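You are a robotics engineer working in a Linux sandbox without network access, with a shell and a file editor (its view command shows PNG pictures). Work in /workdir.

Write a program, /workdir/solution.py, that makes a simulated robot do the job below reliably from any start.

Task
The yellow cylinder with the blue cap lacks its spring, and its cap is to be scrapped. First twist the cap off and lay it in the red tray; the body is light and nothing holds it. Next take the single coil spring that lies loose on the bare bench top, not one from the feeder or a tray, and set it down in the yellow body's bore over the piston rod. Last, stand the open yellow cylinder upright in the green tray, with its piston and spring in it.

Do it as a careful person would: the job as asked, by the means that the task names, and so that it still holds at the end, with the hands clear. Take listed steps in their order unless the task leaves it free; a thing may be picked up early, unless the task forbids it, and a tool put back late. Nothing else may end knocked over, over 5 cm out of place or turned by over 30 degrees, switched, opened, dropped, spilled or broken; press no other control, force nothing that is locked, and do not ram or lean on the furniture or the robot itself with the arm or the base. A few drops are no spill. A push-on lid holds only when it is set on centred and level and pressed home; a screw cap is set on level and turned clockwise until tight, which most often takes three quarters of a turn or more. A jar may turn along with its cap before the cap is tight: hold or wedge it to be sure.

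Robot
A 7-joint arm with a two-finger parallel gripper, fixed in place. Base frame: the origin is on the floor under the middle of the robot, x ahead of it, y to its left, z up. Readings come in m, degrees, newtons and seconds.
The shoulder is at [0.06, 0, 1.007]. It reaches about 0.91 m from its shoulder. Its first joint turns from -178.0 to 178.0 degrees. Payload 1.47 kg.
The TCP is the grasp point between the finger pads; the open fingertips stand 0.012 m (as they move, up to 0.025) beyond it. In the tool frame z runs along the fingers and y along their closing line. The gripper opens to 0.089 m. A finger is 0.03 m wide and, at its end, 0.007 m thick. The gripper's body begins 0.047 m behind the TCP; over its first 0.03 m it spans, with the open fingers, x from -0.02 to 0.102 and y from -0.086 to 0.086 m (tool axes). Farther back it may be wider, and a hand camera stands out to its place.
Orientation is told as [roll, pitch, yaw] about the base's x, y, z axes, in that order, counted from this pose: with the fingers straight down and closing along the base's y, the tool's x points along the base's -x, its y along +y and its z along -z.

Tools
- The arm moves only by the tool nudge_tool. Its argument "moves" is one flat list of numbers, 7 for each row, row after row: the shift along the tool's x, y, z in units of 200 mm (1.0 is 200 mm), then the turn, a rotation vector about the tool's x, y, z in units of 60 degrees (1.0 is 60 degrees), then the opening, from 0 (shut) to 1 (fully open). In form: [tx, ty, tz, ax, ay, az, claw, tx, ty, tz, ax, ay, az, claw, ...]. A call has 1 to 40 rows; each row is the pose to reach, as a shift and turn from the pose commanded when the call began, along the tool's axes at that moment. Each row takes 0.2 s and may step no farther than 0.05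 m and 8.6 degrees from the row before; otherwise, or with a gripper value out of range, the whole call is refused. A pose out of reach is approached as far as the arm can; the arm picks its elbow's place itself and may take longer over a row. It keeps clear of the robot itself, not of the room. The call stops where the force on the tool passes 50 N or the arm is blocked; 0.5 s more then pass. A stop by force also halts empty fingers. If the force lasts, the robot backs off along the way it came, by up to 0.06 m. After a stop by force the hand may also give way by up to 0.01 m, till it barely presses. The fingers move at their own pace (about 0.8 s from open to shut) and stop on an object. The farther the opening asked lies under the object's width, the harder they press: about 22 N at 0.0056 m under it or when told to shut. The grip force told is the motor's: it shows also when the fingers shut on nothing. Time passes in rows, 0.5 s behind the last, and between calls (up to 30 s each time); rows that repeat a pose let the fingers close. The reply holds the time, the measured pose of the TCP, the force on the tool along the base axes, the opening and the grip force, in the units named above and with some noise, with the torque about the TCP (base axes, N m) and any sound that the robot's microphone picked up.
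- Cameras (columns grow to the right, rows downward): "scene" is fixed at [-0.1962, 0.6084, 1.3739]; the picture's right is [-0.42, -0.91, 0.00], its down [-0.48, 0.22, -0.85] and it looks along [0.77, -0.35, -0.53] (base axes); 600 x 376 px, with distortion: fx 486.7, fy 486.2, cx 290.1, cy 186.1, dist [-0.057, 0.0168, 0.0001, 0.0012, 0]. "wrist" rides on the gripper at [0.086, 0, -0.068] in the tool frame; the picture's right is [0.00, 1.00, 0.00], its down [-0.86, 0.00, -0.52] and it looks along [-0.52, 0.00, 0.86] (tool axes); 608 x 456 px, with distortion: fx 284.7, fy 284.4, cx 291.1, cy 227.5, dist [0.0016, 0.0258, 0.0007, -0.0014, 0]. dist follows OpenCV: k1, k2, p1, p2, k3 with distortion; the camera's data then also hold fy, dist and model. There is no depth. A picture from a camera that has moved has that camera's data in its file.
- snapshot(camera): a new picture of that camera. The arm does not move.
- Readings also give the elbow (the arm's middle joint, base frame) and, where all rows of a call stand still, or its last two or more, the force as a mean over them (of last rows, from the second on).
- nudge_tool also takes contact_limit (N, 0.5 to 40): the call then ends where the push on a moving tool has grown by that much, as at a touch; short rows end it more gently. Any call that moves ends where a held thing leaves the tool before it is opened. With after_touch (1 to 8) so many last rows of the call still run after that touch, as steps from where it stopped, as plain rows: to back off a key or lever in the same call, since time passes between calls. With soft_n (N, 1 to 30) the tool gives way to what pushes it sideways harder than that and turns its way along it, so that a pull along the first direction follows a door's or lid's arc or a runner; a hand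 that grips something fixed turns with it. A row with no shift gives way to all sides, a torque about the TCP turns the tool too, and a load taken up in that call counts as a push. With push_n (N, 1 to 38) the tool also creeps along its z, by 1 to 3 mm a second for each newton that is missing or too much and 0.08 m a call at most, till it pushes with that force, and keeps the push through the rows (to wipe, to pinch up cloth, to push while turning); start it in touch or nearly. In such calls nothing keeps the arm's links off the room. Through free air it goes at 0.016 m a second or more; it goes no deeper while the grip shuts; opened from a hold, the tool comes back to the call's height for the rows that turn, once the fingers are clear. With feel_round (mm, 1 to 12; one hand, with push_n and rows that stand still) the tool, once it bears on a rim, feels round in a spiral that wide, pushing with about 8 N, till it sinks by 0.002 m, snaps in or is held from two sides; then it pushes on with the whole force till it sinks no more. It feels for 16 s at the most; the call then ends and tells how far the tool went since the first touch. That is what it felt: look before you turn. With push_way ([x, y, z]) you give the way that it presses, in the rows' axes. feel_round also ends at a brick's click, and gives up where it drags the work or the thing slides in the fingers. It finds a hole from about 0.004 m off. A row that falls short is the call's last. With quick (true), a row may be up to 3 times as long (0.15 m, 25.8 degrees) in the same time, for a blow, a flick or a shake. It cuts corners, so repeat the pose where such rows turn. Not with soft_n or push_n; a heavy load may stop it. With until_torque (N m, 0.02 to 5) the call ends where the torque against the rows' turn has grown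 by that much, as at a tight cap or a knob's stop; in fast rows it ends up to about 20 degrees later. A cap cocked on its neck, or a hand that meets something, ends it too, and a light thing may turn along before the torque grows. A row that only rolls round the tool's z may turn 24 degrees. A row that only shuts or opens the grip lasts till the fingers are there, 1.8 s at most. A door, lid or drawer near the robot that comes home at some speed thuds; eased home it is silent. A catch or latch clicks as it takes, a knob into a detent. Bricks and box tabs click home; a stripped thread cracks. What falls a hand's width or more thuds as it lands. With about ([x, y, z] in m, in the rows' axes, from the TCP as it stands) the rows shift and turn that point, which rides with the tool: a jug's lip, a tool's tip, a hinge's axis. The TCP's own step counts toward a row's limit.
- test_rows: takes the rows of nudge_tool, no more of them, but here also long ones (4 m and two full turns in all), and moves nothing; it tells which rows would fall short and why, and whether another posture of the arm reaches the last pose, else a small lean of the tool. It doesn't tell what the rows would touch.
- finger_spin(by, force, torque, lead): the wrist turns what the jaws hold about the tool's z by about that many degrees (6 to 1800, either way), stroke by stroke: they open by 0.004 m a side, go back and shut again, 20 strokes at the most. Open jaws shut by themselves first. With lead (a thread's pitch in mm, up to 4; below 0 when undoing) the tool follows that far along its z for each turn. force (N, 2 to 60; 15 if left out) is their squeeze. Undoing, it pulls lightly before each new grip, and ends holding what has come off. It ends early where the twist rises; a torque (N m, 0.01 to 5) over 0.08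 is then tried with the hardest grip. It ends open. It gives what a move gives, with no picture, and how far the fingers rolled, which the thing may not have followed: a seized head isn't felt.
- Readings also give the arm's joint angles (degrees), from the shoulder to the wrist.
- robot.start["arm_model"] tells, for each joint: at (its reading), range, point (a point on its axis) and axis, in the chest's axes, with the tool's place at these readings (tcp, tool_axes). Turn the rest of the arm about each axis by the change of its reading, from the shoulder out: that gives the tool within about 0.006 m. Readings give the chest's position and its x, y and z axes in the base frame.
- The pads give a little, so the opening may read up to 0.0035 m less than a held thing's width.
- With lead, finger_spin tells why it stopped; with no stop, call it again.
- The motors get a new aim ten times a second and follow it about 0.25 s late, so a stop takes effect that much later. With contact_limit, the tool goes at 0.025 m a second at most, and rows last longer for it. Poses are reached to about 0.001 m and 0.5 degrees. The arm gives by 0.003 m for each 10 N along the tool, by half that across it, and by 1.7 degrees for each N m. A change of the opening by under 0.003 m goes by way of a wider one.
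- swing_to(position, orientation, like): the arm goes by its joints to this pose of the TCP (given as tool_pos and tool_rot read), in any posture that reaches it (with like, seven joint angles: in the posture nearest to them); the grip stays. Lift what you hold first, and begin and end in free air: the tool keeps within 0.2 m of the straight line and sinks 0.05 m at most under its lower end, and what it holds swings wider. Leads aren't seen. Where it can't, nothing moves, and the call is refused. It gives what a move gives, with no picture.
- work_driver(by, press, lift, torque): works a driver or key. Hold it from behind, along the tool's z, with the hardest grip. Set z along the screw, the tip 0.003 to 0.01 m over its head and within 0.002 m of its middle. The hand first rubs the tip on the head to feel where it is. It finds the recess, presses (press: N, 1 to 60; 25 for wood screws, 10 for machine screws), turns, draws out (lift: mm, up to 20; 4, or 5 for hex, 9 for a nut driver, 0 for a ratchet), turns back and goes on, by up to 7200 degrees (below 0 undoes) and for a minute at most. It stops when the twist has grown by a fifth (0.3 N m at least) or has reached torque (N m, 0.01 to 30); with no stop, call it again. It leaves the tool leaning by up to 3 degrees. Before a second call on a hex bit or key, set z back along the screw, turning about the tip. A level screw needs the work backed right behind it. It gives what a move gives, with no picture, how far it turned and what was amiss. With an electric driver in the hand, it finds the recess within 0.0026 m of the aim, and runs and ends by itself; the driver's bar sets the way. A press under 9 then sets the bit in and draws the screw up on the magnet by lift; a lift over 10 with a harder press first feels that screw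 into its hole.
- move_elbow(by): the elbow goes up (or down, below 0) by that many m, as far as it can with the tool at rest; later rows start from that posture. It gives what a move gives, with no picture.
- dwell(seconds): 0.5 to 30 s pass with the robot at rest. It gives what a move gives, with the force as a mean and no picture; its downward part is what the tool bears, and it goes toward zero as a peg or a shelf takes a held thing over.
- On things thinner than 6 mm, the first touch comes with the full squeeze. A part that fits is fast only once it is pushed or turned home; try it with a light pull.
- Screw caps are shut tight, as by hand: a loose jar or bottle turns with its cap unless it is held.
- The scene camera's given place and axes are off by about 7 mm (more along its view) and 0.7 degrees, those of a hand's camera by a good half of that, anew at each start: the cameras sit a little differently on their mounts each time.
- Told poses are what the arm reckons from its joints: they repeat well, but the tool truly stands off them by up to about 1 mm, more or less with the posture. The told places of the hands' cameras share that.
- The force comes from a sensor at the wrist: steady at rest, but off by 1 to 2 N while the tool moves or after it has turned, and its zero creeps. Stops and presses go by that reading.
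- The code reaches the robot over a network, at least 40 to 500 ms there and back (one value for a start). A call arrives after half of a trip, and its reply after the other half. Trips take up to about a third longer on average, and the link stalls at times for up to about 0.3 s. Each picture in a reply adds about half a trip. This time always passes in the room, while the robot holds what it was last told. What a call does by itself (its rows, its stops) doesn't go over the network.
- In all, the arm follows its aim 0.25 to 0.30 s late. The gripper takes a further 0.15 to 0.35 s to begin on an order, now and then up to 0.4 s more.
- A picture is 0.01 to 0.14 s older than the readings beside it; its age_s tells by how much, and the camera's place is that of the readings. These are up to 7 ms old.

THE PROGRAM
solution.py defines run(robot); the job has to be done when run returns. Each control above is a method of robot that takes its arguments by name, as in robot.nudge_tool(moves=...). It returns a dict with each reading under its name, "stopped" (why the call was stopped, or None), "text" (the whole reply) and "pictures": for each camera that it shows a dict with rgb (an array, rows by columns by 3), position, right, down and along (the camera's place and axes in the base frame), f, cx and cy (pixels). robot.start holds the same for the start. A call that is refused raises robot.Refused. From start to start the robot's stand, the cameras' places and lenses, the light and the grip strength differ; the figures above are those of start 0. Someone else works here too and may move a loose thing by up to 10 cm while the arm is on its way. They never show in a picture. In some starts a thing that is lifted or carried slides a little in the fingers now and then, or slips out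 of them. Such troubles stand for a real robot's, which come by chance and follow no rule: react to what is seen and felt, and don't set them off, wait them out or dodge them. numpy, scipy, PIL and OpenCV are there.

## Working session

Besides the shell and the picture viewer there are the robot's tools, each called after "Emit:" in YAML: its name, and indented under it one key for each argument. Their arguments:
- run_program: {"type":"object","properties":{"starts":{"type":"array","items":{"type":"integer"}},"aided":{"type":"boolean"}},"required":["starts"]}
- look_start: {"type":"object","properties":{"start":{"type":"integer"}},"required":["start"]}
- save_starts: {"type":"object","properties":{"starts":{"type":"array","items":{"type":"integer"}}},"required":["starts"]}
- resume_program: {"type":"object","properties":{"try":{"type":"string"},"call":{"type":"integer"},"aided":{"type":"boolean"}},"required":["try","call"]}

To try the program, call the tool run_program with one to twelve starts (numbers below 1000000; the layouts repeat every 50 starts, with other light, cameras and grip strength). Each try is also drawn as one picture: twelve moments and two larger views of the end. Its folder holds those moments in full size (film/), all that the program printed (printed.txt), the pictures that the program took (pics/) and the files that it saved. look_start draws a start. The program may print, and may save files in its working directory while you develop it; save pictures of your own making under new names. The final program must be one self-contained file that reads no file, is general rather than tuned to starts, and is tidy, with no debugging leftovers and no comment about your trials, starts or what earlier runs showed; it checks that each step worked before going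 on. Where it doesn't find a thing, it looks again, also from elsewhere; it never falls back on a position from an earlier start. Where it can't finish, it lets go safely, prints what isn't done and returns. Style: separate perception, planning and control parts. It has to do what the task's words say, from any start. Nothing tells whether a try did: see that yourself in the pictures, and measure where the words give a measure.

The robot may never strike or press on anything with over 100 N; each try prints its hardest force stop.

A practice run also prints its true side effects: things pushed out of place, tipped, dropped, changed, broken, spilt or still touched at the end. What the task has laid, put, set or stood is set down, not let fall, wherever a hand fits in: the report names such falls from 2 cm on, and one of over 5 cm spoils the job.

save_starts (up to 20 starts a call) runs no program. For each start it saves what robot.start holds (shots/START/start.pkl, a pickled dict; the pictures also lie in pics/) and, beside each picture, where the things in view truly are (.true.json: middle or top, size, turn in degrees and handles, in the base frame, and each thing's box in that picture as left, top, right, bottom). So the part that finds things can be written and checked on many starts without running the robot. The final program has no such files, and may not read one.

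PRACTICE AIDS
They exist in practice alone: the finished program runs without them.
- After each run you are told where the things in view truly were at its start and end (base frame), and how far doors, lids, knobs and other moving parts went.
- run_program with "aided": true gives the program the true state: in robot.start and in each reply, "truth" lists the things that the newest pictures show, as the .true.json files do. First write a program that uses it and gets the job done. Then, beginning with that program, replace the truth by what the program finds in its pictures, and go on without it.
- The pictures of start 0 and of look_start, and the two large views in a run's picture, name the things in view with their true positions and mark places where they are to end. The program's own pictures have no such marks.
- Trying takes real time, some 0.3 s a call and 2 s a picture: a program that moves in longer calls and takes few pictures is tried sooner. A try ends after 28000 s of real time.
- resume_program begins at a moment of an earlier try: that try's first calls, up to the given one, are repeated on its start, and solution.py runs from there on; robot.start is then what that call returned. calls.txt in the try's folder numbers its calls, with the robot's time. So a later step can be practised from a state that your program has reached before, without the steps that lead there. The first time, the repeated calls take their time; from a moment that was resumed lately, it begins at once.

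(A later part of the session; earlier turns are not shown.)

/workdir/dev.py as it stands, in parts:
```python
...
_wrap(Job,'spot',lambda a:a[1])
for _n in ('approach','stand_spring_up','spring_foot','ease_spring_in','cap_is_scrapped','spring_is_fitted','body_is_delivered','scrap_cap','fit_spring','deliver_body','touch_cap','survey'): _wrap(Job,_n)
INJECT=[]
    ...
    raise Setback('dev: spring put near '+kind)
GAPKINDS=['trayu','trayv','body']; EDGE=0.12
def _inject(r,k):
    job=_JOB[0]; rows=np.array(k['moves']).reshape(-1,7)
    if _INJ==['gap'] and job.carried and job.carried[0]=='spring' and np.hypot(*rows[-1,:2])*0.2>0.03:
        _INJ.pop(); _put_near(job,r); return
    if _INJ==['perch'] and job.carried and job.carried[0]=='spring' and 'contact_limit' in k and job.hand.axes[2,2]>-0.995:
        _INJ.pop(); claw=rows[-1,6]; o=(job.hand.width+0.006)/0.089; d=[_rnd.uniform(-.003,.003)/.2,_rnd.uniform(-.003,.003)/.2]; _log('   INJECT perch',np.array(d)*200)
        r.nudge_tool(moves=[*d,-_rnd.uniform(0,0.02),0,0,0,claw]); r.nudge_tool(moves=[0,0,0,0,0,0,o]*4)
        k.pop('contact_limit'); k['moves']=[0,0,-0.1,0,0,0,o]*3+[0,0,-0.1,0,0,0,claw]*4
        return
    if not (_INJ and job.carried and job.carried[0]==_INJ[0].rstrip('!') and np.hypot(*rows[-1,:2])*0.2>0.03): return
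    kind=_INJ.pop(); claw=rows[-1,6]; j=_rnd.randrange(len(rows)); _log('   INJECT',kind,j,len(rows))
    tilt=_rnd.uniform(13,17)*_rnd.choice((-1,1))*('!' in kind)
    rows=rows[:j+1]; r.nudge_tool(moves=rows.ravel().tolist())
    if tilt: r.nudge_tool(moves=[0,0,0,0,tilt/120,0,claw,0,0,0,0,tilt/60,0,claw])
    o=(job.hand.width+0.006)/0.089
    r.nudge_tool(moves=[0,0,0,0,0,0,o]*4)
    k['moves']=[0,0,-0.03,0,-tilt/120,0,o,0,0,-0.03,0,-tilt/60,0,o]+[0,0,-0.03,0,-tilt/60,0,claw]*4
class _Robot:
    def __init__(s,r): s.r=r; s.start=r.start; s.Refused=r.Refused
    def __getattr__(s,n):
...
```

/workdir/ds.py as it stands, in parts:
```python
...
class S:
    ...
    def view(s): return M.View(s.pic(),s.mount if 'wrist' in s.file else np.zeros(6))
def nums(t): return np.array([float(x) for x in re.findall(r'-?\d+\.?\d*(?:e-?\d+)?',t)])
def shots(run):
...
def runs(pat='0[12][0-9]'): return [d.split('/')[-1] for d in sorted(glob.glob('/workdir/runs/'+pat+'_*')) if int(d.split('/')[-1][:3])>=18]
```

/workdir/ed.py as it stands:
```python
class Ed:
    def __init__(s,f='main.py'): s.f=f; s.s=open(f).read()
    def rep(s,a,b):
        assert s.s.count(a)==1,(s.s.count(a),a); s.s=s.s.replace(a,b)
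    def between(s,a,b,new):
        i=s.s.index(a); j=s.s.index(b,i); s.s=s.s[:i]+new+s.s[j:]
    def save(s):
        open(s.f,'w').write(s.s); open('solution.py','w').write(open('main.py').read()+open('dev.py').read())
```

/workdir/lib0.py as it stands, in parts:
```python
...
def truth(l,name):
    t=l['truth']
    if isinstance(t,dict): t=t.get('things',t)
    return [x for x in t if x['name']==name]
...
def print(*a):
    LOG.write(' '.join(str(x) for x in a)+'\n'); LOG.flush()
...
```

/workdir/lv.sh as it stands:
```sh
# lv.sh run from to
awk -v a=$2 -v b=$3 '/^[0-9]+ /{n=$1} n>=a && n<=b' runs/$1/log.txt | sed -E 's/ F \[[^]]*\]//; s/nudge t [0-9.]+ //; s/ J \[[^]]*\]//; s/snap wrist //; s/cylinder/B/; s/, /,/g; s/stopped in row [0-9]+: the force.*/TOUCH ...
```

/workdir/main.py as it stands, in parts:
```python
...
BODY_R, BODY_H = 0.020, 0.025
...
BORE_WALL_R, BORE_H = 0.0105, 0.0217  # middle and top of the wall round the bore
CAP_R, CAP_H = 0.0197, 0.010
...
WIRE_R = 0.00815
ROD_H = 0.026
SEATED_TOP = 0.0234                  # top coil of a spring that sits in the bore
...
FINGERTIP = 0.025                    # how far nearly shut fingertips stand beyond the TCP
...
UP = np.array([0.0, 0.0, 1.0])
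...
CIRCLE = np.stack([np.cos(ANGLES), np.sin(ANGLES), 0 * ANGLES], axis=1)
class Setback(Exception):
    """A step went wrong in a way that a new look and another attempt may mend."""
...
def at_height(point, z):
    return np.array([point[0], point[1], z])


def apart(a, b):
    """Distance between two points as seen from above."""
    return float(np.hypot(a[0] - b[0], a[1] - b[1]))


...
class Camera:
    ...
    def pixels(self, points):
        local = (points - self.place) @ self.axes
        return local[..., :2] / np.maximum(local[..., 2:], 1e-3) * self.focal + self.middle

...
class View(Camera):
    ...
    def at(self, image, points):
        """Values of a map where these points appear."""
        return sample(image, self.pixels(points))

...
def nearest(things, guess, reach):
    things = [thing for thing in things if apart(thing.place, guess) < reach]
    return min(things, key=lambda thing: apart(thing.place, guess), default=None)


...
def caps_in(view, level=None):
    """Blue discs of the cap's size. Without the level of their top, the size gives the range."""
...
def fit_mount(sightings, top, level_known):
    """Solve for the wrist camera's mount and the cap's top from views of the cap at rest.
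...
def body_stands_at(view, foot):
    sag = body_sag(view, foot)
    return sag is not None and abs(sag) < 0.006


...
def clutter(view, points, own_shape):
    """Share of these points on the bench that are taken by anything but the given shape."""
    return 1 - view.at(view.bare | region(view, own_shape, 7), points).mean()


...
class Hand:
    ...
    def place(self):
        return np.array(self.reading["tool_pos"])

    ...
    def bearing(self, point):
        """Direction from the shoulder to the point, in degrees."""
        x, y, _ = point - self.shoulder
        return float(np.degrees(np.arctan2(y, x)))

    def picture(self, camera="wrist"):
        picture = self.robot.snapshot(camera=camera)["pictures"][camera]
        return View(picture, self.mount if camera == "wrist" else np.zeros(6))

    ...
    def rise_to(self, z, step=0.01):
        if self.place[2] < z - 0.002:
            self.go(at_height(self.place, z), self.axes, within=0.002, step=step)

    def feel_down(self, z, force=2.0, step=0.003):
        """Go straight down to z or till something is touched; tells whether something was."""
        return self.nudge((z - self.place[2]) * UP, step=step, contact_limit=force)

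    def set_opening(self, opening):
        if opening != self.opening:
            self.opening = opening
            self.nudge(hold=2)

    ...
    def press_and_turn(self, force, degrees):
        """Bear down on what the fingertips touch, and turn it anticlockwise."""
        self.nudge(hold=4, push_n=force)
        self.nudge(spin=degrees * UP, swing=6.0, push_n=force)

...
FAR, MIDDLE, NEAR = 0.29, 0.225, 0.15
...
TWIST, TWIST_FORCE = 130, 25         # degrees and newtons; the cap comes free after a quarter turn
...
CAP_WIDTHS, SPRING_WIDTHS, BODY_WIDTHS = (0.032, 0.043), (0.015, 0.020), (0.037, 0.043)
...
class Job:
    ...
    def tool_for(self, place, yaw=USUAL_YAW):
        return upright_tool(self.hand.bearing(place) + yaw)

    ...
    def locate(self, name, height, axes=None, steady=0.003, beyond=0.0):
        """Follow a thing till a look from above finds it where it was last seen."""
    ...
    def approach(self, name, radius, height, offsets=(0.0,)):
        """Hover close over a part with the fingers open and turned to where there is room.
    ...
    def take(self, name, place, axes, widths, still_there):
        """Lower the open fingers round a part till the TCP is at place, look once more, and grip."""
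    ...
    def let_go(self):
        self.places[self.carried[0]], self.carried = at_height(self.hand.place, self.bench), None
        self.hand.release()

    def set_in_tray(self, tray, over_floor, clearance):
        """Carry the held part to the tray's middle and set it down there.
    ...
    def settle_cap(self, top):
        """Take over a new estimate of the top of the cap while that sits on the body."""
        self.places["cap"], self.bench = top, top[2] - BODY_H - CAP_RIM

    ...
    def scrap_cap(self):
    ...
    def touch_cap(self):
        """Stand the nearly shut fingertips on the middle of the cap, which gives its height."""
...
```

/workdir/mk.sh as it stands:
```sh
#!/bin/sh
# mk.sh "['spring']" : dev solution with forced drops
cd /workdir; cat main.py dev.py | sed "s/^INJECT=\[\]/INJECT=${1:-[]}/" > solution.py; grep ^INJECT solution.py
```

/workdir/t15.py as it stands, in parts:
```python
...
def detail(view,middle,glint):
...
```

```bash
cd /workdir; ./lv.sh 025_start48 44 118 | grep -v "spot red\|cap_is_scr" | sed -E 's/ spring\[[^]]*\]t[0-9]*//' | cut -c1-120
```

```text
44 [0.4877,0.4454,0.851] [0.0,-0.1,1.4] w 0.0396 g 25.9   
45  B[0.488,0.446,0.802]t0 cap[0.488,0.446,0.827]t0
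   > body_sag  -0.0014
   > body_stands_at  True
46 [0.4882,0.4453,0.8593] [0.0,-0.1,1.4] w 0.0396 g 26.3   
47 [0.459,0.4742,0.8593] [-0.4,0.2,4.4] w 0.0396 g 26.2   
48  B[0.488,0.445,0.802]t0 cap[0.478,0.493,0.807]t141
49 [0.4596,0.4736,0.8603] [-0.3,0.2,4.6] w 0.0248 g 0.1  stopped in row 1: the held thing left the tool; the commanded p
   !! scrap_cap Setback('the part slipped out of the fingers')
50 [0.4592,0.4742,0.8729] [-0.3,0.1,4.5] w 0.0248 g 0.0   
51 [0.3951,0.5463,0.9458] [-0.2,0.1,13.3] w 0.0248 g 0.1   
52  B[0.488,0.445,0.802]t0 cap[0.484,0.502,0.795]t180
53 [0.3829,0.5538,0.9488] [-0.1,0.1,14.9] w 0.0248 g 0.0   
54  B[0.488,0.445,0.802]t0 cap[0.484,0.502,0.795]t180
55 [0.3827,0.5539,0.9487] [0.2,-0.1,14.8] w 0.0181 g 0.1   
56 [0.4588,0.4739,0.9474] [0.3,0.1,5.1] w 0.0181 g 0.1   
57  B[0.488,0.445,0.802]t0 cap[0.484,0.502,0.795]t180
   > spot cap Thing([0.485  0.5021 0.7914],(1.0,1.0))
58 [0.4859,0.5015,0.9475] [-0.5,0.0,4.6] w 0.0181 g 0.1   
59  B[0.488,0.445,0.802]t0 cap[0.484,0.502,0.795]t180
   > spot cap Thing([0.4846 0.5018 0.7922],(1.0,1.0))
60 [0.4854,0.5015,0.8655] [0.1,-0.2,4.6] w 0.0181 g 0.0   
61  B[0.488,0.445,0.802]t0 cap[0.484,0.502,0.795]t180
   > spot cap Thing([0.4856 0.5019 0.7927],(1.0,1.0))
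62 [0.4849,0.5022,0.8339] [0.0,0.2,4.7] w 0.0181 g 0.1   
63 [0.4858,0.5022,0.8361] [0.2,0.0,4.7] w 0.0181 g 0.0   
64  B[0.488,0.445,0.802]t0 cap[0.484,0.502,0.795]t180
65 [0.486,0.5026,0.8254] [0.1,0.1,4.7] w 0.0181 g 0.0 {'contact_limit': 3.0} TOUCH
   > touch_cap  None
66 [0.4855,0.5022,0.851] [0.2,0.0,4.7] w 0.0181 g 0.1   
67 [0.4855,0.5022,0.8509] [0.1,0.0,4.7] w 0.0519 g 0.0   
68 [0.4859,0.5022,0.8723] [0.2,0.0,4.7] w 0.0519 g 0.0   
69 [0.5435,0.506,0.9345] [0.0,0.2,4.7] w 0.0519 g 0.1   
70  B[0.488,0.445,0.802]t0 cap[0.484,0.502,0.795]t180
   > spot cap Thing([0.4831 0.5016 0.8004],(1.0,0.88))
71 [0.4831,0.5011,0.8731] [-0.1,-0.1,-10.0] w 0.0519 g 0.1   
72  B[0.488,0.445,0.802]t0 cap[0.484,0.502,0.795]t180
   > spot cap Thing([0.4821 0.502  0.8004],(1.0,0.52))
   > approach  (Thing([0.4821 0.502  0.8004],(1.0,0.52)),R[  0.   0. -10.],0.0)
73 [0.4825,0.5026,0.8725] [-0.2,0.0,-9.9] w 0.0519 g 0.1   
74 [0.4824,0.5025,0.8288] [-0.3,0.0,-9.9] w 0.0519 g 0.6 {'contact_limit': 3.0} TOUCH
   !! scrap_cap Setback('the fingers met something on their way down to the cap')
75 [0.4821,0.5026,0.8728] [-0.1,0.0,-9.9] w 0.0519 g 0.1   
76 [0.3814,0.5518,0.9474] [0.1,-0.3,14.9] w 0.0519 g 0.1   
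77  B[0.488,0.445,0.802]t0 cap[0.484,0.502,0.795]t180
78 [0.382,0.5527,0.9471] [0.2,-0.2,14.8] w 0.0181 g 0.0   
79 [0.4818,0.5017,0.9491] [-0.1,-0.1,4.9] w 0.0181 g 0.1   
80  B[0.488,0.445,0.802]t0 cap[0.484,0.502,0.795]t180
   > spot cap Thing([0.4826 0.5021 0.8004],(1.0,0.72))
81 [0.4824,0.5018,0.8713] [-0.1,0.1,4.9] w 0.0181 g 0.1   
82  B[0.488,0.445,0.802]t0 cap[0.484,0.502,0.795]t180
   > spot cap Thing([0.4819 0.5016 0.8004],(1.0,0.52))
83 [0.4819,0.5017,0.844] [-0.1,0.1,4.9] w 0.0181 g 0.0   
84  B[0.488,0.445,0.802]t0 cap[0.484,0.502,0.795]t180
85 [0.4819,0.5018,0.8256] [-0.1,0.1,4.9] w 0.0181 g 0.0 {'contact_limit': 3.0} TOUCH
   > touch_cap  None
86 [0.4822,0.5015,0.8485] [-0.1,0.1,4.9] w 0.0181 g 0.1   
87 [0.4823,0.5015,0.8511] [-0.1,0.1,4.9] w 0.0181 g 0.0   
88 [0.4823,0.5015,0.8512] [-0.1,0.1,4.9] w 0.0519 g 0.0   
89 [0.482,0.5017,0.8717] [0.0,0.1,4.9] w 0.0519 g 0.1   
90 [0.5436,0.5059,0.9393] [0.1,0.0,4.8] w 0.0519 g 0.1   
91  B[0.488,0.445,0.802]t0 cap[0.484,0.502,0.795]t180
   > spot cap Thing([0.4834 0.5018 0.8006],(1.0,0.88))
92 [0.4831,0.5016,0.8723] [-0.1,-0.4,-25.3] w 0.0519 g 0.1   
93  B[0.488,0.445,0.802]t0 cap[0.484,0.502,0.795]t180
   > spot cap Thing([0.4822 0.5027 0.8006],(1.0,0.52))
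   > approach  (Thing([0.4822 0.5027 0.8006],(1.0,0.52)),R[  0.   0. -25.],0.0)
94 [0.4824,0.5028,0.8723] [-0.2,-0.3,-25.1] w 0.0519 g 0.1   
95 [0.4817,0.5024,0.8208] [-0.2,-0.3,-25.2] w 0.0519 g 0.1 {'contact_limit': 3.0}  
96 [0.4821,0.5029,0.8202] [-0.2,-0.3,-25.2] w 0.0519 g 0.1   
97  B[0.488,0.445,0.802]t0 cap[0.484,0.502,0.795]t180
98 [0.4821,0.5029,0.8202] [-0.1,-0.3,-25.2] w 0.03 g 15.4   
99 [0.4821,0.5029,0.8202] [-0.1,-0.3,-25.2] w 0.03 g 15.4   
   !! scrap_cap Setback("the fingers closed to 30 mm,which is not the part's width")
100 [0.4821,0.5029,0.8202] [-0.1,-0.3,-25.2] w 0.0412 g 0.1   
101 [0.4829,0.5024,0.8724] [-0.1,-0.3,-25.2] w 0.0412 g 0.1   
102 [0.3815,0.5522,0.9486] [0.4,0.2,15.1] w 0.0412 g 0.1   
103  B[0.488,0.445,0.802]t0 cap[0.484,0.502,0.795]t180
104 [0.3816,0.5523,0.9482] [0.4,0.3,15.0] w 0.0183 g 0.1   
105 [0.4819,0.5032,0.9479] [0.0,0.0,5.1] w 0.0183 g 0.1   
106  B[0.488,0.445,0.802]t0 cap[0.484,0.502,0.795]t180
   > spot cap Thing([0.4819 0.5019 0.8006],(1.0,0.69))
107 [0.4821,0.5016,0.8743] [-0.2,-0.4,4.8] w 0.0183 g 0.1   
108  B[0.488,0.445,0.802]t0 cap[0.484,0.502,0.795]t180
   > spot cap Thing([0.4823 0.5015 0.8006],(1.0,0.53))
109 [0.4824,0.5008,0.842] [0.1,0.2,4.8] w 0.0183 g 0.1   
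110 [0.4828,0.502,0.8428] [0.2,0.1,4.8] w 0.0183 g 0.0   
111 [0.4824,0.5008,0.8438] [0.2,0.1,4.8] w 0.0183 g 0.1   
112  B[0.488,0.445,0.802]t0 cap[0.484,0.502,0.795]t180
113 [0.4822,0.5007,0.8257] [0.1,0.1,4.8] w 0.0183 g 0.0 {'contact_limit': 3.0} TOUCH
   > touch_cap  None
114 [0.4824,0.5013,0.8503] [0.2,0.1,4.8] w 0.0183 g 0.0   
115 [0.4824,0.5013,0.8503] [0.1,0.1,4.8] w 0.0524 g 0.1   
116 [0.4824,0.5005,0.8723] [0.2,0.1,4.8] w 0.0524 g 0.1   
117 [0.5418,0.5071,0.9367] [-0.1,0.1,4.8] w 0.0524 g 0.0   
118  B[0.488,0.445,0.802]t0 cap[0.484,0.502,0.795]t180
   > spot cap Thing([0.4829 0.5014 0.8007],(1.0,0.86))
```

```bash
cd /workdir && cat > crop.py <<'E'
"""crop.py out thing half zoom run:n,n run:n ..."""
from ds import *
import sys
out,thing,half,zoom=sys.argv[1],sys.argv[2],int(sys.argv[3]),int(sys.argv[4]); T=[]
for a in sys.argv[5:]:
    run,ns=a.split(':'); ns=[int(n) for n in ns.split(',')]
    for s in shots(run):
        if s.n not in ns: continue
        v=s.view(); x,y=v.pixels(s.truth[thing]); im=np.clip(v.rgb*170,0,255).astype(np.uint8)
        c=cv2.resize(cv2.getRectSubPix(im,(2*half,2*half),(float(x),float(y))),None,fx=zoom,fy=zoom,interpolation=cv2.INTER_CUBIC)
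        cv2.putText(c,run[9:]+':'+str(s.n),(2,12),0,0.45,(255,0,0),1); T.append(c)
k=min(len(T),1200//(2*half*zoom))
while len(T)%k: T.append(0*T[0])
cv2.imwrite(out,np.vstack([np.hstack(T[i:i+k]) for i in range(0,len(T),k)])[...,::-1])
E
python3 crop.py v/cap.png cap 75 2 025_start48:45,48,57,61,64,70,72,97
```

```text
(no output)
```

View /workdir/v/cap.png

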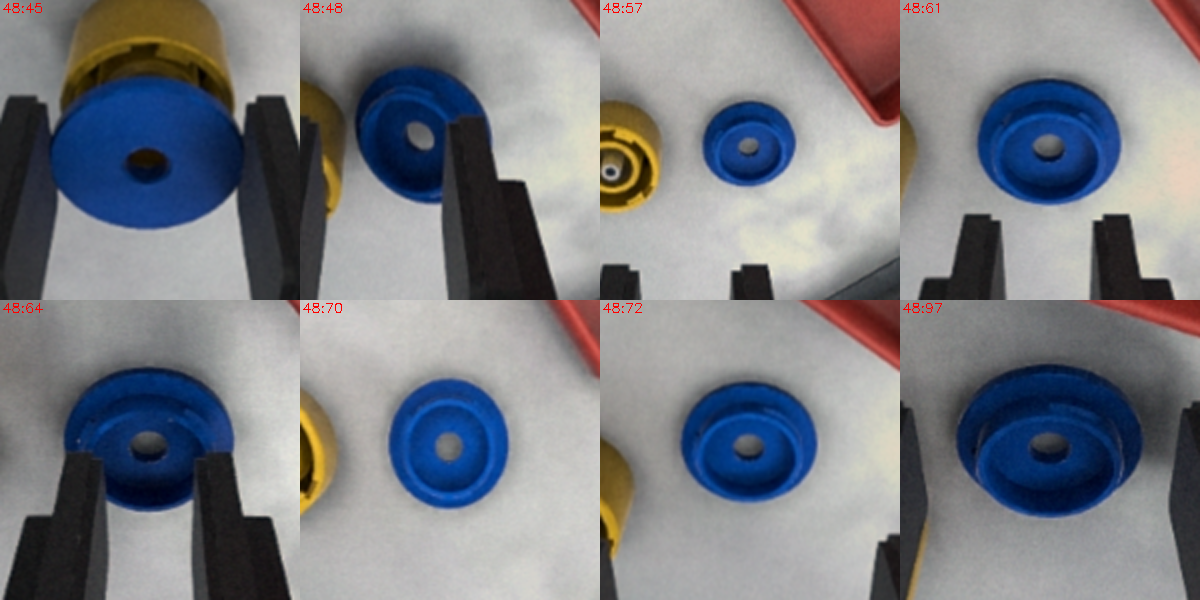

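```bash
cd /workdir && python3 - <<'E'
from ds import *
for run in runs('02[345]'):
    print(run,[(s.n,round(s.truth['spring'][2],3),s.tilt['spring'],np.round(1000*(s.truth['spring']-s.truth['cylinder'])[:2]).tolist()) for s in shots(run) if any('spring_is_seated' in l for l in s.lines) and 'spring' in s.truth and s.truth['spring'][2]>0.802])
E
```

```text
023_start34 [(152, np.float64(0.805), '0', [0.0, 0.0]), (185, np.float64(0.809), '0', [0.0, 0.0])]
023_start35 [(136, np.float64(0.805), '0', [0.0, 0.0]), (167, np.float64(0.809), '0', [1.0, 0.0])]
023_start36 [(157, np.float64(0.805), '0', [0.0, 0.0]), (192, np.float64(0.809), '0', [0.0, 0.0])]
023_start38 [(152, np.float64(0.805), '0', [0.0, 0.0]), (183, np.float64(0.809), '0', [0.0, 0.0])]
023_start39 []
023_start40 [(326, np.float64(0.805), '0', [0.0, 0.0]), (364, np.float64(0.809), '0', [0.0, 0.0])]
024_start39 [(137, np.float64(0.805), '0', [0.0, 0.0]), (168, np.float64(0.809), '0', [1.0, 1.0])]
024_start40 [(126, np.float64(0.805), '0', [0.0, 0.0]), (162, np.float64(0.809), '0', [0.0, 0.0])]
024_start41 [(133, np.float64(0.805), '0', [0.0, 0.0]), (164, np.float64(0.809), '0', [0.0, 0.0])]
024_start42 [(144, np.float64(0.805), '180', [0.0, 0.0]), (174, np.float64(0.809), '180', [0.0, 1.0])]
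024_start43 []
025_start44 [(103, np.float64(0.818), '31', [-2.0, 2.0]), (134, np.float64(0.822), '32', [-1.0, 3.0])]
025_start46 [(95, np.float64(0.818), '31', [2.0, 0.0]), (125, np.float64(0.821), '31', [2.0, -1.0])]
025_start47 [(117, np.float64(0.818), '31', [0.0, -3.0]), (149, np.float64(0.822), '30', [-2.0, -2.0])]
025_start48 []
```

```bash
cd /workdir && python3 crop.py v/perch.png cylinder 50 3 025_start44:103,134 025_start46:95,125 025_start47:117,149 024_start39:137,168
```

```text
(no output)
```

View /workdir/v/perch.png

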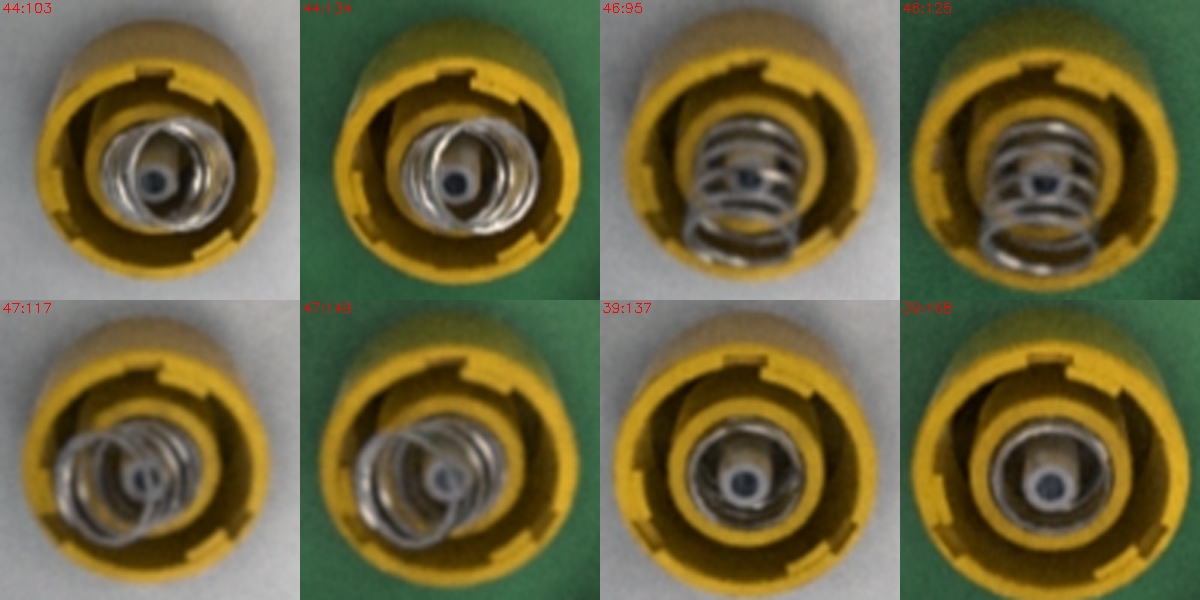

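```bash
cd /workdir && cat > t27.py <<'E'
from ds import *
from multiprocessing import Pool
def one(run):
    out=[]
    for s in shots(run):
        if not any('spring_is_seated' in l for l in s.lines): continue
        l=[l for l in s.lines if 'spot body' in l][0]; foot=nums(re.findall(r'\[([^\]]*)\]',l)[0])
        t=s.truth.get('spring'); k='empty' if t is None or M.apart(t,foot)>0.01 else 'seated' if t[2]-foot[2]<0.02 else 'cocked'
        v=s.view(); pale=v.rgb.min(2)
        light=np.median(v.at(v.rgb.max(2),foot+M.BORE_H*M.UP+M.BORE_WALL_R*M.CIRCLE))
        r=[]
        for h,rs in ((M.BORE_H,(0.012,0.013,0.014,0.015)),(M.BORE_H,(0.0125,0.014)),(0.03,(0.012,0.013,0.014,0.015))):
            p=np.mean([v.at(pale,foot+h*M.UP+q*M.CIRCLE) for q in rs],0)/light
            sec=np.convolve(np.r_[p,p[:7]],np.ones(8)/8,'valid'); r+= [sec.max(),sec.max()-np.median(sec)]
            d=(p-p.mean())@M.CIRCLE
            r.append(np.degrees(np.arctan2(d[1],d[0])))
        out.append((k,run,s.n,r, None if k!='cocked' else np.degrees(np.arctan2(*(t-s.truth['cylinder'])[1::-1]))))
    return out
if __name__=='__main__':
    np.set_printoptions(precision=2,suppress=True,linewidth=200)
    with Pool() as p: R=sum(p.map(one,runs()),[])
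    for k in ('empty','seated'):
        A=np.array([r[3] for r in R if r[0]==k]); print(k,len(A)); print(np.percentile(A[:,[0,1,3,4,6,7]],[50,95,100],axis=0))
    for r in R:
        if r[0]=='cocked': print(r[1],r[2],np.array(r[3]),round(r[4]))
E
OMP_NUM_THREADS=1 python3 t27.py
```

```text
empty 112
[[0.04 0.02 0.02 0.01 0.12 0.06]
 [0.06 0.03 0.03 0.02 0.14 0.08]
 [0.06 0.04 0.05 0.04 0.15 0.09]]
seated 86
[[0.05 0.02 0.02 0.01 0.13 0.07]
 [0.05 0.03 0.03 0.02 0.15 0.09]
 [0.06 0.03 0.04 0.03 0.15 0.1 ]]
025_start44 103 [  0.47   0.41  71.71   0.51   0.49  71.08   0.52   0.39 126.63] 135
025_start44 134 [  0.7    0.63  43.94   0.76   0.72  42.73   0.47   0.38 109.52] 108
025_start46 95 [ 0.35  0.29 -3.26  0.39  0.37 -7.94  0.48  0.35 -3.71] 0
025_start46 125 [  0.29   0.25 -21.08   0.33   0.31 -22.89   0.5    0.38 -28.85] -27
025_start47 117 [  0.55   0.5  -61.15   0.56   0.53 -62.46   0.54   0.4  -92.41] -90
025_start47 149 [   0.63    0.58  -81.45    0.65    0.62  -82.31    0.63    0.5  -111.48] -135
```

```bash
cd /workdir && cat > e4.py <<'E'
from ed import Ed
e=Ed()
e.between('def spring_is_seated(view','# The spring. Its place','''def wire_round_bore(view, foot, height, *radii):
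    """Pale wire at each angle round the open body's axis, as a share of the body's brightness."""
    light = np.median(view.at(view.rgb.max(2), foot + BORE_H * UP + BORE_WALL_R * CIRCLE))
    pale = np.mean([view.at(view.rgb.min(2), foot + height * UP + radius * CIRCLE) for radius in radii], axis=0)
    return ndimage.uniform_filter1d(pale, 7, mode="wrap") / light


def spring_lean(view, foot):
    """Which way a spring leans that is caught in the bore's mouth; None with no wire outside the bore."""
    if wire_round_bore(view, foot, BORE_H, 0.0125, 0.014).max() < 0.15:
        return None
    way = wire_round_bore(view, foot, ROD_H + 0.004, 0.012, 0.013, 0.014, 0.015) @ CIRCLE
    return way / np.linalg.norm(way)


def spring_is_seated(view, foot):
    """Whether pale wire runs round the inside of the bore, and none shows outside it."""
    coil = wire_round_bore(view, foot, SEATED_TOP, WIRE_R)
    return np.percentile(coil, 20) > 0.2 and spring_lean(view, foot) is None


''')
e.rep('''        self.cap_level = None            # height of the cap's top, while that is known
''','''        self.cap_level = None            # height of the cap's top, till it is first lifted
''')
e.rep('''        self.cap_loose = False
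        self.snags''','''        self.cap_loose = False
        self.lean = None                 # way that the spring leans, if it is caught in the bore's mouth
        self.snags''')
e.between('    def scrap_cap(self):','    def touch_cap','''    def scrap_cap(self):
        hand = self.hand
        level = self.touch_cap()
        if not self.cap_loose:
            hand.press_and_turn(TWIST_FORCE, TWIST)
            self.cap_loose = True
        hand.rise_to(level + FINGERTIP + 0.025, step=0.005)

        cap, axes, _ = self.approach("cap", BODY_R, level - self.bench)
        over_top = FINGERTIP - 0.006
        self.take("cap", at_height(cap.place, level + over_top), axes, CAP_WIDTHS,
                  lambda view: nearest(caps_in(view, self.cap_level), cap.place, 0.004))
        self.cap_level = None
        hand.rise_to(hand.place[2] + 0.012, step=0.003)
        if level > self.bench + BODY_H:
            self.places["body"] = at_height(cap.place, self.bench)
            if not body_stands_at(hand.picture(), self.places["body"]):
                self.cap_loose = False
                raise Setback("the body came up with the cap")
        self.set_in_tray("red tray", over_top + CAP_H, lambda view: 0.0)

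''')
e.rep('''"""Stand the nearly shut fingertips on the middle of the cap, which gives its height."""''','''"""Stand the nearly shut fingertips on the middle of the cap; gives the height of its top."""''')
e.rep('''        self.cap_level = hand.place[2] - FINGERTIP
        if self.sightings:
            top = at_height(top, self.cap_level)
            hand.mount = fit_mount(self.sightings, top, level_known=True)[0]
            self.sightings = []
            self.settle_cap(top)
''','''        top = at_height(top, hand.place[2] - FINGERTIP)
        if self.sightings:
            hand.mount = fit_mount(self.sightings, top, level_known=True)[0]
            self.sightings, self.cap_level = [], top[2]
            self.settle_cap(top)
        return top[2]
''')
e.rep('CAP_WIDTHS, SPRING_WIDTHS, BODY_WIDTHS = (0.032, 0.043), (0.015, 0.020), (0.037, 0.043)',
      'CAP_WIDTHS = (0.027, 0.043)          # a cap that lies upside down is held by its narrower skirt\nSPRING_WIDTHS, BODY_WIDTHS = (0.015, 0.020), (0.037, 0.043)')
e.rep('''        self.places["body"] = body.place
        return spring_is_seated(view, body.place)

    def fit_spring(self):
        hand = self.hand
''','''        self.places["body"], self.lean = body.place, spring_lean(view, body.place)
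        return spring_is_seated(view, body.place)

    def fit_spring(self):
        if self.lean is None:
            self.insert_spring()
        else:
            self.right_caught_spring()

    def right_caught_spring(self):
        """Close the fingers along the spring's lean, which stands it up over the bore, and lower it."""
        hand = self.hand
        axes = self.tool_for(self.places["body"], self.yaws_along(np.cross(UP, self.lean), self.places["body"])[0])
        hand.set_opening(2 * BODY_R)
        body, _ = self.locate("body", NEAR, axes)
        self.take("spring", body.place + 0.001 * self.lean + (ROD_H + 0.002 + FINGERTIP) * UP, axes,
                  SPRING_WIDTHS, lambda view: body_stands_at(view, body.place))
        hand.feel_down(hand.place[2] - 0.005, step=0.001)
        self.let_go()

    def insert_spring(self):
        hand = self.hand
''')
e.rep('''        direction = np.degrees(np.arctan2(spring.axis[1], spring.axis[0])) - hand.bearing(spring.place)
        yaws = [yaw for yaw in direction % 180 - np.array([180, 360]) if -350 < yaw < -10]
''','''        yaws = self.yaws_along(spring.axis, spring.place)
''')
e.rep('''    def look(self, place''','''    def yaws_along(self, way, place):
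        """The one or two yaws within the wrist's range that set the tool's x along this level line."""
        direction = np.degrees(np.arctan2(way[1], way[0])) - self.hand.bearing(place)
        return [yaw for yaw in direction % 180 - np.array([180, 360]) if -350 < yaw < -10]

    def look(self, place''')
e.rep('return round(10 * clutter(view, points, own_shape))','return round(20 * clutter(view, points, own_shape))')
e.rep('for y in (0.005, 0.010, 0.015, 0.020) for side','for y in (0.005, 0.010, 0.015, 0.020, 0.025) for side')
e.save()
E
PYTHONPATH=. python3 e4.py; cat > t28.py <<'E'
from ds import *
from multiprocessing import Pool
def one(run):
    out=[]
    for s in shots(run):
        if not any('spring_is_seated' in l for l in s.lines): continue
        l=[l for l in s.lines if 'spot body' in l][0]; foot=nums(re.findall(r'\[([^\]]*)\]',l)[0])
        t=s.truth.get('spring'); k='empty' if t is None or M.apart(t,foot)>0.01 else 'seated' if t[2]-foot[2]<0.02 else 'cocked'
        v=s.view()
        out.append((k,np.percentile(M.wire_round_bore(v,foot,M.SEATED_TOP,M.WIRE_R),20),M.wire_round_bore(v,foot,M.BORE_H,0.0125,0.014).max(),M.spring_is_seated(v,foot)))
    return out
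if __name__=='__main__':
    np.set_printoptions(precision=2,suppress=True,linewidth=200)
    with Pool() as p: R=sum(p.map(one,runs()),[])
    for k in ('empty','seated','cocked'):
        A=np.array([r[1:] for r in R if r[0]==k],float); print(k,len(A),np.percentile(A,[0,50,100],axis=0).T.tolist().__repr__()[:0]); print(np.percentile(A,[0,5,50,95,100],axis=0).T)
    for s in shots('025_start48'):
        if s.n in (70,72,91,93,97,64):
            print(s.n,[(np.round(1000*(c.place-s.truth['cap']),1),round(c.detail.agree,2)) for c in M.caps_in(s.view()) if M.apart(c.place,s.truth['cap'])<0.05])
E
OMP_NUM_THREADS=1 python3 t28.py
```

```text
empty 112 
[[0.06 0.06 0.08 0.1  0.1 ]
 [0.01 0.01 0.02 0.03 0.05]
 [0.   0.   0.   0.   0.  ]]
seated 86 
[[0.25 0.27 0.33 0.41 0.43]
 [0.01 0.01 0.02 0.03 0.04]
 [1.   1.   1.   1.   1.  ]]
cocked 6 
[[0.35 0.36 0.4  0.54 0.55]
 [0.35 0.37 0.56 0.77 0.79]
 [0.   0.   0.   0.   0.  ]]
64 [(array([ 1.7, -0.4, -1.6]), np.float64(0.86))]
70 [(array([-0.7, -0.4, -0.1]), np.float64(1.0))]
72 [(array([ 1.6, -0.5, -2.9]), np.float64(1.0))]
91 [(array([-0.4, -0.2, -0. ]), np.float64(1.0))]
93 [(array([ 1.5, -0.8, -2.8]), np.float64(1.0))]
97 [(array([ 0.4, -0.3, -0.5]), np.float64(0.69))]
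```

```bash
cd /workdir && cat > e5.py <<'E'
from ed import Ed
e=Ed()
e.rep('return np.percentile(coil, 20) > 0.2 and','return np.percentile(coil, 20) > 0.17 and')
e.save()
d=Ed('dev.py')
d.rep('''    kind=_INJ.pop(); claw''','''    if _INJ[0][:3]=='cap' and not _SKIP and _rnd.random()<0.55: _SKIP.append(1); return
    kind=_INJ.pop(); claw''')
d.rep('''    tilt=_rnd.uniform(13,17)*_rnd.choice((-1,1))*('!' in kind)
''','''    tilt=_rnd.uniform(13,17)*_rnd.choice((-1,1))*('!' in kind)
    if '!!' in kind:
        j=min(j,max(len(rows)-3,0)) if _SKIP else j
        r.nudge_tool(moves=rows[:j+1].ravel().tolist()); a=_rnd.uniform(50,80)/60; o=(job.hand.width+0.006)/0.089
        r.nudge_tool(moves=[0,0,-0.05,0,0,0,claw]); r.nudge_tool(moves=[x for i in range(1,11) for x in (0,0,0,0,a*i/10,0,claw)])
        r.nudge_tool(moves=[0,0,0,0,0,0,o]*4); r.nudge_tool(moves=[x for i in range(1,11) for x in (0,0,0,0,-a*i/10,0,o)])
        k['moves']=[0,0,0,0,0,0,claw]*4; return
''')
d.rep("GAPKINDS=['trayu','trayv','body']","_SKIP=[]; GAPKINDS=['trayv','body','edge','edge']")
d.rep("'approach','stand_spring_up',","'approach','stand_spring_up','right_caught_spring',")
open('dev.py','w').write(d.s)
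E
PYTHONPATH=. python3 e5.py; ./mk.sh "['perch']"
```

```text
INJECT=['perch']
```

Emit:
run_program:
  starts: [44,46,47,49]
  aided: true

```text
start 44: the program ran to its end; ended at 280 s after 175 calls; force stops 0; side effects: none; picture: runs/026_start44/film.png
truly, at the start (base frame, m): finished narrow-bore cylinder middle [0.452, 0.41, 0.802], turned -45.0 degrees; coil spring middle [0.481, 0.325, 0.798], turned -45.0 degrees; yellow finished cylinder bore top [0.452, 0.41, 0.793], turned -75.0 degrees; good tray top [0.594, 0.269, 0.793], turned -45.0 degrees; cylinder cap middle [0.452, 0.41, 0.814], turned -45.0 degrees; parts tray middle [0.346, 0.516, 0.802], turned -45.0 degrees; parts tray middle [0.594, 0.269, 0.802], turned -45.0 degrees
truly, at the end (base frame, m): finished narrow-bore cylinder middle [0.594, 0.269, 0.806], turned -54.0 degrees; coil spring middle [0.594, 0.269, 0.809], turned -52.0 degrees; yellow finished cylinder bore top [0.594, 0.269, 0.797], turned -84.0 degrees; good tray top [0.594, 0.269, 0.793], turned -45.0 degrees; narrow piston middle [0.594, 0.269, 0.808], turned -77.0 degrees; parts tray middle [0.594, 0.269, 0.802], turned -45.0 degrees; cap feed button middle [0.767, 0.35, 0.84], slid to -0.0 (shut 0.0, open 0.004); spring feed button middle [0.804, 0.314, 0.84], slid to -0.0 (shut 0.0, open 0.004); test button middle [0.841, 0.277, 0.84], slid to -0.0 (shut 0.0, open 0.004); belt switch middle [0.812, 0.395, 0.849], turned to 0.0 degrees (shut -50.0, open 50.0); air valve middle [0.857, 0.35, 0.849], turned to 90.0 degrees (shut 0.0, open 90.0); reset button middle [0.877, 0.24, 0.84], slid to -0.0 (shut 0.0, open 0.004); main switch middle [0.902, 0.304, 0.849], turned to 90.0 degrees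 (shut 0.0, open 90.0); emergency stop middle [0.955, 0.244, 0.862], slid to 0.0 (shut 0.0, open 0.008); cylinder cap middle [0.346, 0.519, 0.799], turned 99.0 degrees; parts tray middle [0.346, 0.516, 0.802], turned -45.0 degrees
truly, parts that move: cap feed button slides from 0 (shut) to 4 (open) mm: -0 at the start, -0 to -0 on the way, -0 at the end; belt switch turns from -50 (shut) to 50 (open) degrees: 0 at the start, 0 to 0 on the way, 0 at the end; spring feed button slides from 0 (shut) to 4 (open) mm: -0 at the start, -0 to -0 on the way, -0 at the end; air valve turns from 0 (shut) to 90 (open) degrees: 90 at the start, 90 to 90 on the way, 90 at the end; test button slides from 0 (shut) to 4 (open) mm: -0 at the start, -0 to -0 on the way, -0 at the end; spring shuttle slides from 0 (shut) to 69 (open) mm: 0 at the start, 0 to 0 on the way, 0 at the end; reset button slides from 0 (shut) to 4 (open) mm: -0 at the start, -0 to -0 on the way, -0 at the end; main switch turns from 0 (shut) to 90 (open) degrees: 90 at the start, 90 to 90 on the way, 90 at the end
Trying again: the part slipped out of the fingers.
Trying again: the fingers closed to 10 mm, which is not the part's width.
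Done: the cap lies in the red tray, and the cylinder with its spring stands in the green tray.

start 46: the program ran to its end; ended at 376 s after 428 calls; force stops 0; side effects: none; picture: runs/026_start46/film.png
truly, at the start (base frame, m): finished narrow-bore cylinder middle [0.452, 0.41, 0.802], turned -45.0 degrees; coil spring middle [0.481, 0.325, 0.798], turned -45.0 degrees; yellow finished cylinder bore top [0.452, 0.41, 0.793], turned -75.0 degrees; good tray top [0.594, 0.269, 0.793], turned -45.0 degrees; parts tray middle [0.594, 0.269, 0.802], turned -45.0 degrees; cylinder cap middle [0.452, 0.41, 0.814], turned -45.0 degrees
truly, at the end (base frame, m): finished narrow-bore cylinder middle [0.45, 0.411, 0.802], turned -38.0 degrees; coil spring middle [0.448, 0.412, 0.818], turned -35.0 degrees; yellow finished cylinder bore top [0.45, 0.411, 0.793], turned -68.0 degrees; good tray top [0.594, 0.269, 0.793], turned -45.0 degrees; parts tray middle [0.594, 0.269, 0.802], turned -45.0 degrees; narrow piston middle [0.45, 0.411, 0.804], turned -68.0 degrees; cap feed button middle [0.767, 0.35, 0.84], slid to -0.0 (shut 0.0, open 0.004); spring feed button middle [0.804, 0.314, 0.84], slid to -0.0 (shut 0.0, open 0.004); parts tray middle [0.346, 0.516, 0.802], turned -45.0 degrees; belt switch middle [0.812, 0.395, 0.849], turned to 0.0 degrees (shut -50.0, open 50.0); air valve middle [0.857, 0.35, 0.849], turned to 90.0 degrees (shut 0.0, open 90.0); reset button middle [0.877, 0.24, 0.84], slid to -0.0 (shut 0.0, open 0.004)
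truly, parts that move: cap feed button slides from 0 (shut) to 4 (open) mm: -0 at the start, -0 to -0 on the way, -0 at the end; belt switch turns from -50 (shut) to 50 (open) degrees: 0 at the start, 0 to 0 on the way, 0 at the end; spring feed button slides from 0 (shut) to 4 (open) mm: -0 at the start, -0 to -0 on the way, -0 at the end; air valve turns from 0 (shut) to 90 (open) degrees: 90 at the start, 90 to 90 on the way, 90 at the end; test button slides from 0 (shut) to 4 (open) mm: -0 at the start, -0 to -0 on the way, -0 at the end; spring shuttle slides from 0 (shut) to 69 (open) mm: 0 at the start, 0 to 0 on the way, 0 at the end; main switch turns from 0 (shut) to 90 (open) degrees: 90 at the start, 90 to 90 on the way, 90 at the end; reset button slides from 0 (shut) to 4 (open) mm: -0 at the start, -0 to -0 on the way, -0 at the end
Trying again: the part slipped out of the fingers.
Trying again: the body is not seen at rest.
Trying again: the body is not seen at rest.
Trying again: the body is not seen at rest.
Trying again: the body is not seen at rest.
Trying again: the body is not seen at rest.
Trying again: the body is not seen at rest.
Not done, as too many attempts failed: the spring is not in the bore; the cylinder is not in the green tray.

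start 47: the program ran to its end; ended at 178 s after 141 calls; force stops 0; side effects: none; picture: runs/026_start47/film.png
truly, at the start (base frame, m): finished narrow-bore cylinder middle [0.488, 0.446, 0.802], turned -45.0 degrees; coil spring middle [0.516, 0.361, 0.798], turned -45.0 degrees; yellow finished cylinder bore top [0.488, 0.446, 0.793], turned -75.0 degrees; good tray top [0.629, 0.304, 0.793], turned -45.0 degrees; parts tray middle [0.382, 0.552, 0.802], turned -45.0 degrees; cylinder cap middle [0.488, 0.446, 0.814], turned -45.0 degrees
truly, at the end (base frame, m): finished narrow-bore cylinder middle [0.63, 0.304, 0.806], turned -54.0 degrees; coil spring middle [0.63, 0.305, 0.809], turned -33.0 degrees; yellow finished cylinder bore top [0.63, 0.304, 0.797], turned -84.0 degrees; good tray top [0.629, 0.304, 0.793], turned -45.0 degrees; narrow piston middle [0.63, 0.305, 0.808], turned -81.0 degrees; parts tray middle [0.629, 0.304, 0.802], turned -45.0 degrees; cap feed button middle [0.802, 0.386, 0.84], slid to -0.0 (shut 0.0, open 0.004); spring feed button middle [0.839, 0.349, 0.84], slid to -0.0 (shut 0.0, open 0.004); test button middle [0.876, 0.312, 0.84], slid to -0.0 (shut 0.0, open 0.004); belt switch middle [0.847, 0.43, 0.849], turned to 0.0 degrees (shut -50.0, open 50.0); air valve middle [0.892, 0.385, 0.849], turned to 90.0 degrees (shut 0.0, open 90.0); reset button middle [0.913, 0.275, 0.84], slid to -0.0 (shut 0.0, open 0.004); main switch middle [0.937, 0.34, 0.849], turned to 90.0 degrees (shut 0.0, open 90.0); emergency stop middle [0.991, 0.28, 0.862], slid to 0.0 (shut 0.0, open 0.008); parts tray middle [0.382, 0.552, 0.802], turned -45.0 degrees; tester guard lid middle [1.021, 0.427, 0.849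], turned to -0.0 degrees (shut 0.0, open 100.0)
truly, parts that move: cap feed button slides from 0 (shut) to 4 (open) mm: -0 at the start, -0 to -0 on the way, -0 at the end; belt switch turns from -50 (shut) to 50 (open) degrees: 0 at the start, 0 to 0 on the way, 0 at the end; spring feed button slides from 0 (shut) to 4 (open) mm: -0 at the start, -0 to -0 on the way, -0 at the end; air valve turns from 0 (shut) to 90 (open) degrees: 90 at the start, 90 to 90 on the way, 90 at the end; test button slides from 0 (shut) to 4 (open) mm: -0 at the start, -0 to -0 on the way, -0 at the end; spring shuttle slides from 0 (shut) to 69 (open) mm: 0 at the start, 0 to 0 on the way, 0 at the end; reset button slides from 0 (shut) to 4 (open) mm: -0 at the start, -0 to -0 on the way, -0 at the end; main switch turns from 0 (shut) to 90 (open) degrees: 90 at the start, 90 to 90 on the way, 90 at the end
Trying again: the part slipped out of the fingers.
Done: the cap lies in the red tray, and the cylinder with its spring stands in the green tray.

start 49: the program ran to its end; ended at 163 s after 140 calls; force stops 0; side effects: none; picture: runs/026_start49/film.png
truly, at the start (base frame, m): finished narrow-bore cylinder middle [0.488, 0.446, 0.802], turned -45.0 degrees; coil spring middle [0.516, 0.361, 0.798], turned -45.0 degrees; yellow finished cylinder bore top [0.488, 0.446, 0.793], turned -75.0 degrees; good tray top [0.629, 0.304, 0.793], turned -45.0 degrees; parts tray middle [0.382, 0.552, 0.802], turned -45.0 degrees
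truly, at the end (base frame, m): finished narrow-bore cylinder middle [0.63, 0.303, 0.806], turned -65.0 degrees; coil spring middle [0.63, 0.303, 0.809], turned -49.0 degrees; yellow finished cylinder bore top [0.63, 0.303, 0.797], turned -95.0 degrees; good tray top [0.629, 0.304, 0.793], turned -45.0 degrees; narrow piston middle [0.629, 0.303, 0.808], turned -95.0 degrees; parts tray middle [0.629, 0.304, 0.802], turned -45.0 degrees; cap feed button middle [0.802, 0.386, 0.84], slid to -0.0 (shut 0.0, open 0.004); test button middle [0.876, 0.312, 0.84], slid to -0.0 (shut 0.0, open 0.004); belt switch middle [0.847, 0.43, 0.849], turned to 0.0 degrees (shut -50.0, open 50.0); reset button middle [0.913, 0.275, 0.84], slid to -0.0 (shut 0.0, open 0.004); emergency stop middle [0.991, 0.28, 0.862], slid to 0.0 (shut 0.0, open 0.008); cylinder cap middle [0.382, 0.553, 0.799], turned 99.0 degrees; parts tray middle [0.382, 0.552, 0.802], turned -45.0 degrees; tester guard lid middle [1.021, 0.427, 0.849], turned to -0.0 degrees (shut 0.0, open 100.0); wide-bore cylinder body middle [1.025, 0.173, 0.806], turned -45.0 degrees
truly, parts that move: cap feed button slides from 0 (shut) to 4 (open) mm: -0 at the start, -0 to -0 on the way, -0 at the end; belt switch turns from -50 (shut) to 50 (open) degrees: 0 at the start, 0 to 0 on the way, 0 at the end; spring feed button slides from 0 (shut) to 4 (open) mm: -0 at the start, -0 to -0 on the way, -0 at the end; air valve turns from 0 (shut) to 90 (open) degrees: 90 at the start, 90 to 90 on the way, 90 at the end; test button slides from 0 (shut) to 4 (open) mm: -0 at the start, -0 to -0 on the way, -0 at the end; spring shuttle slides from 0 (shut) to 69 (open) mm: 0 at the start, 0 to 0 on the way, 0 at the end;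 main switch turns from 0 (shut) to 90 (open) degrees: 90 at the start, 90 to 90 on the way, 90 at the end; reset button slides from 0 (shut) to 4 (open) mm: -0 at the start, -0 to -0 on the way, -0 at the end
Trying again: the part slipped out of the fingers.
Trying again: the fingers closed to 8 mm, which is not the part's width.
Done: the cap lies in the red tray, and the cylinder with its spring stands in the green tray.
```

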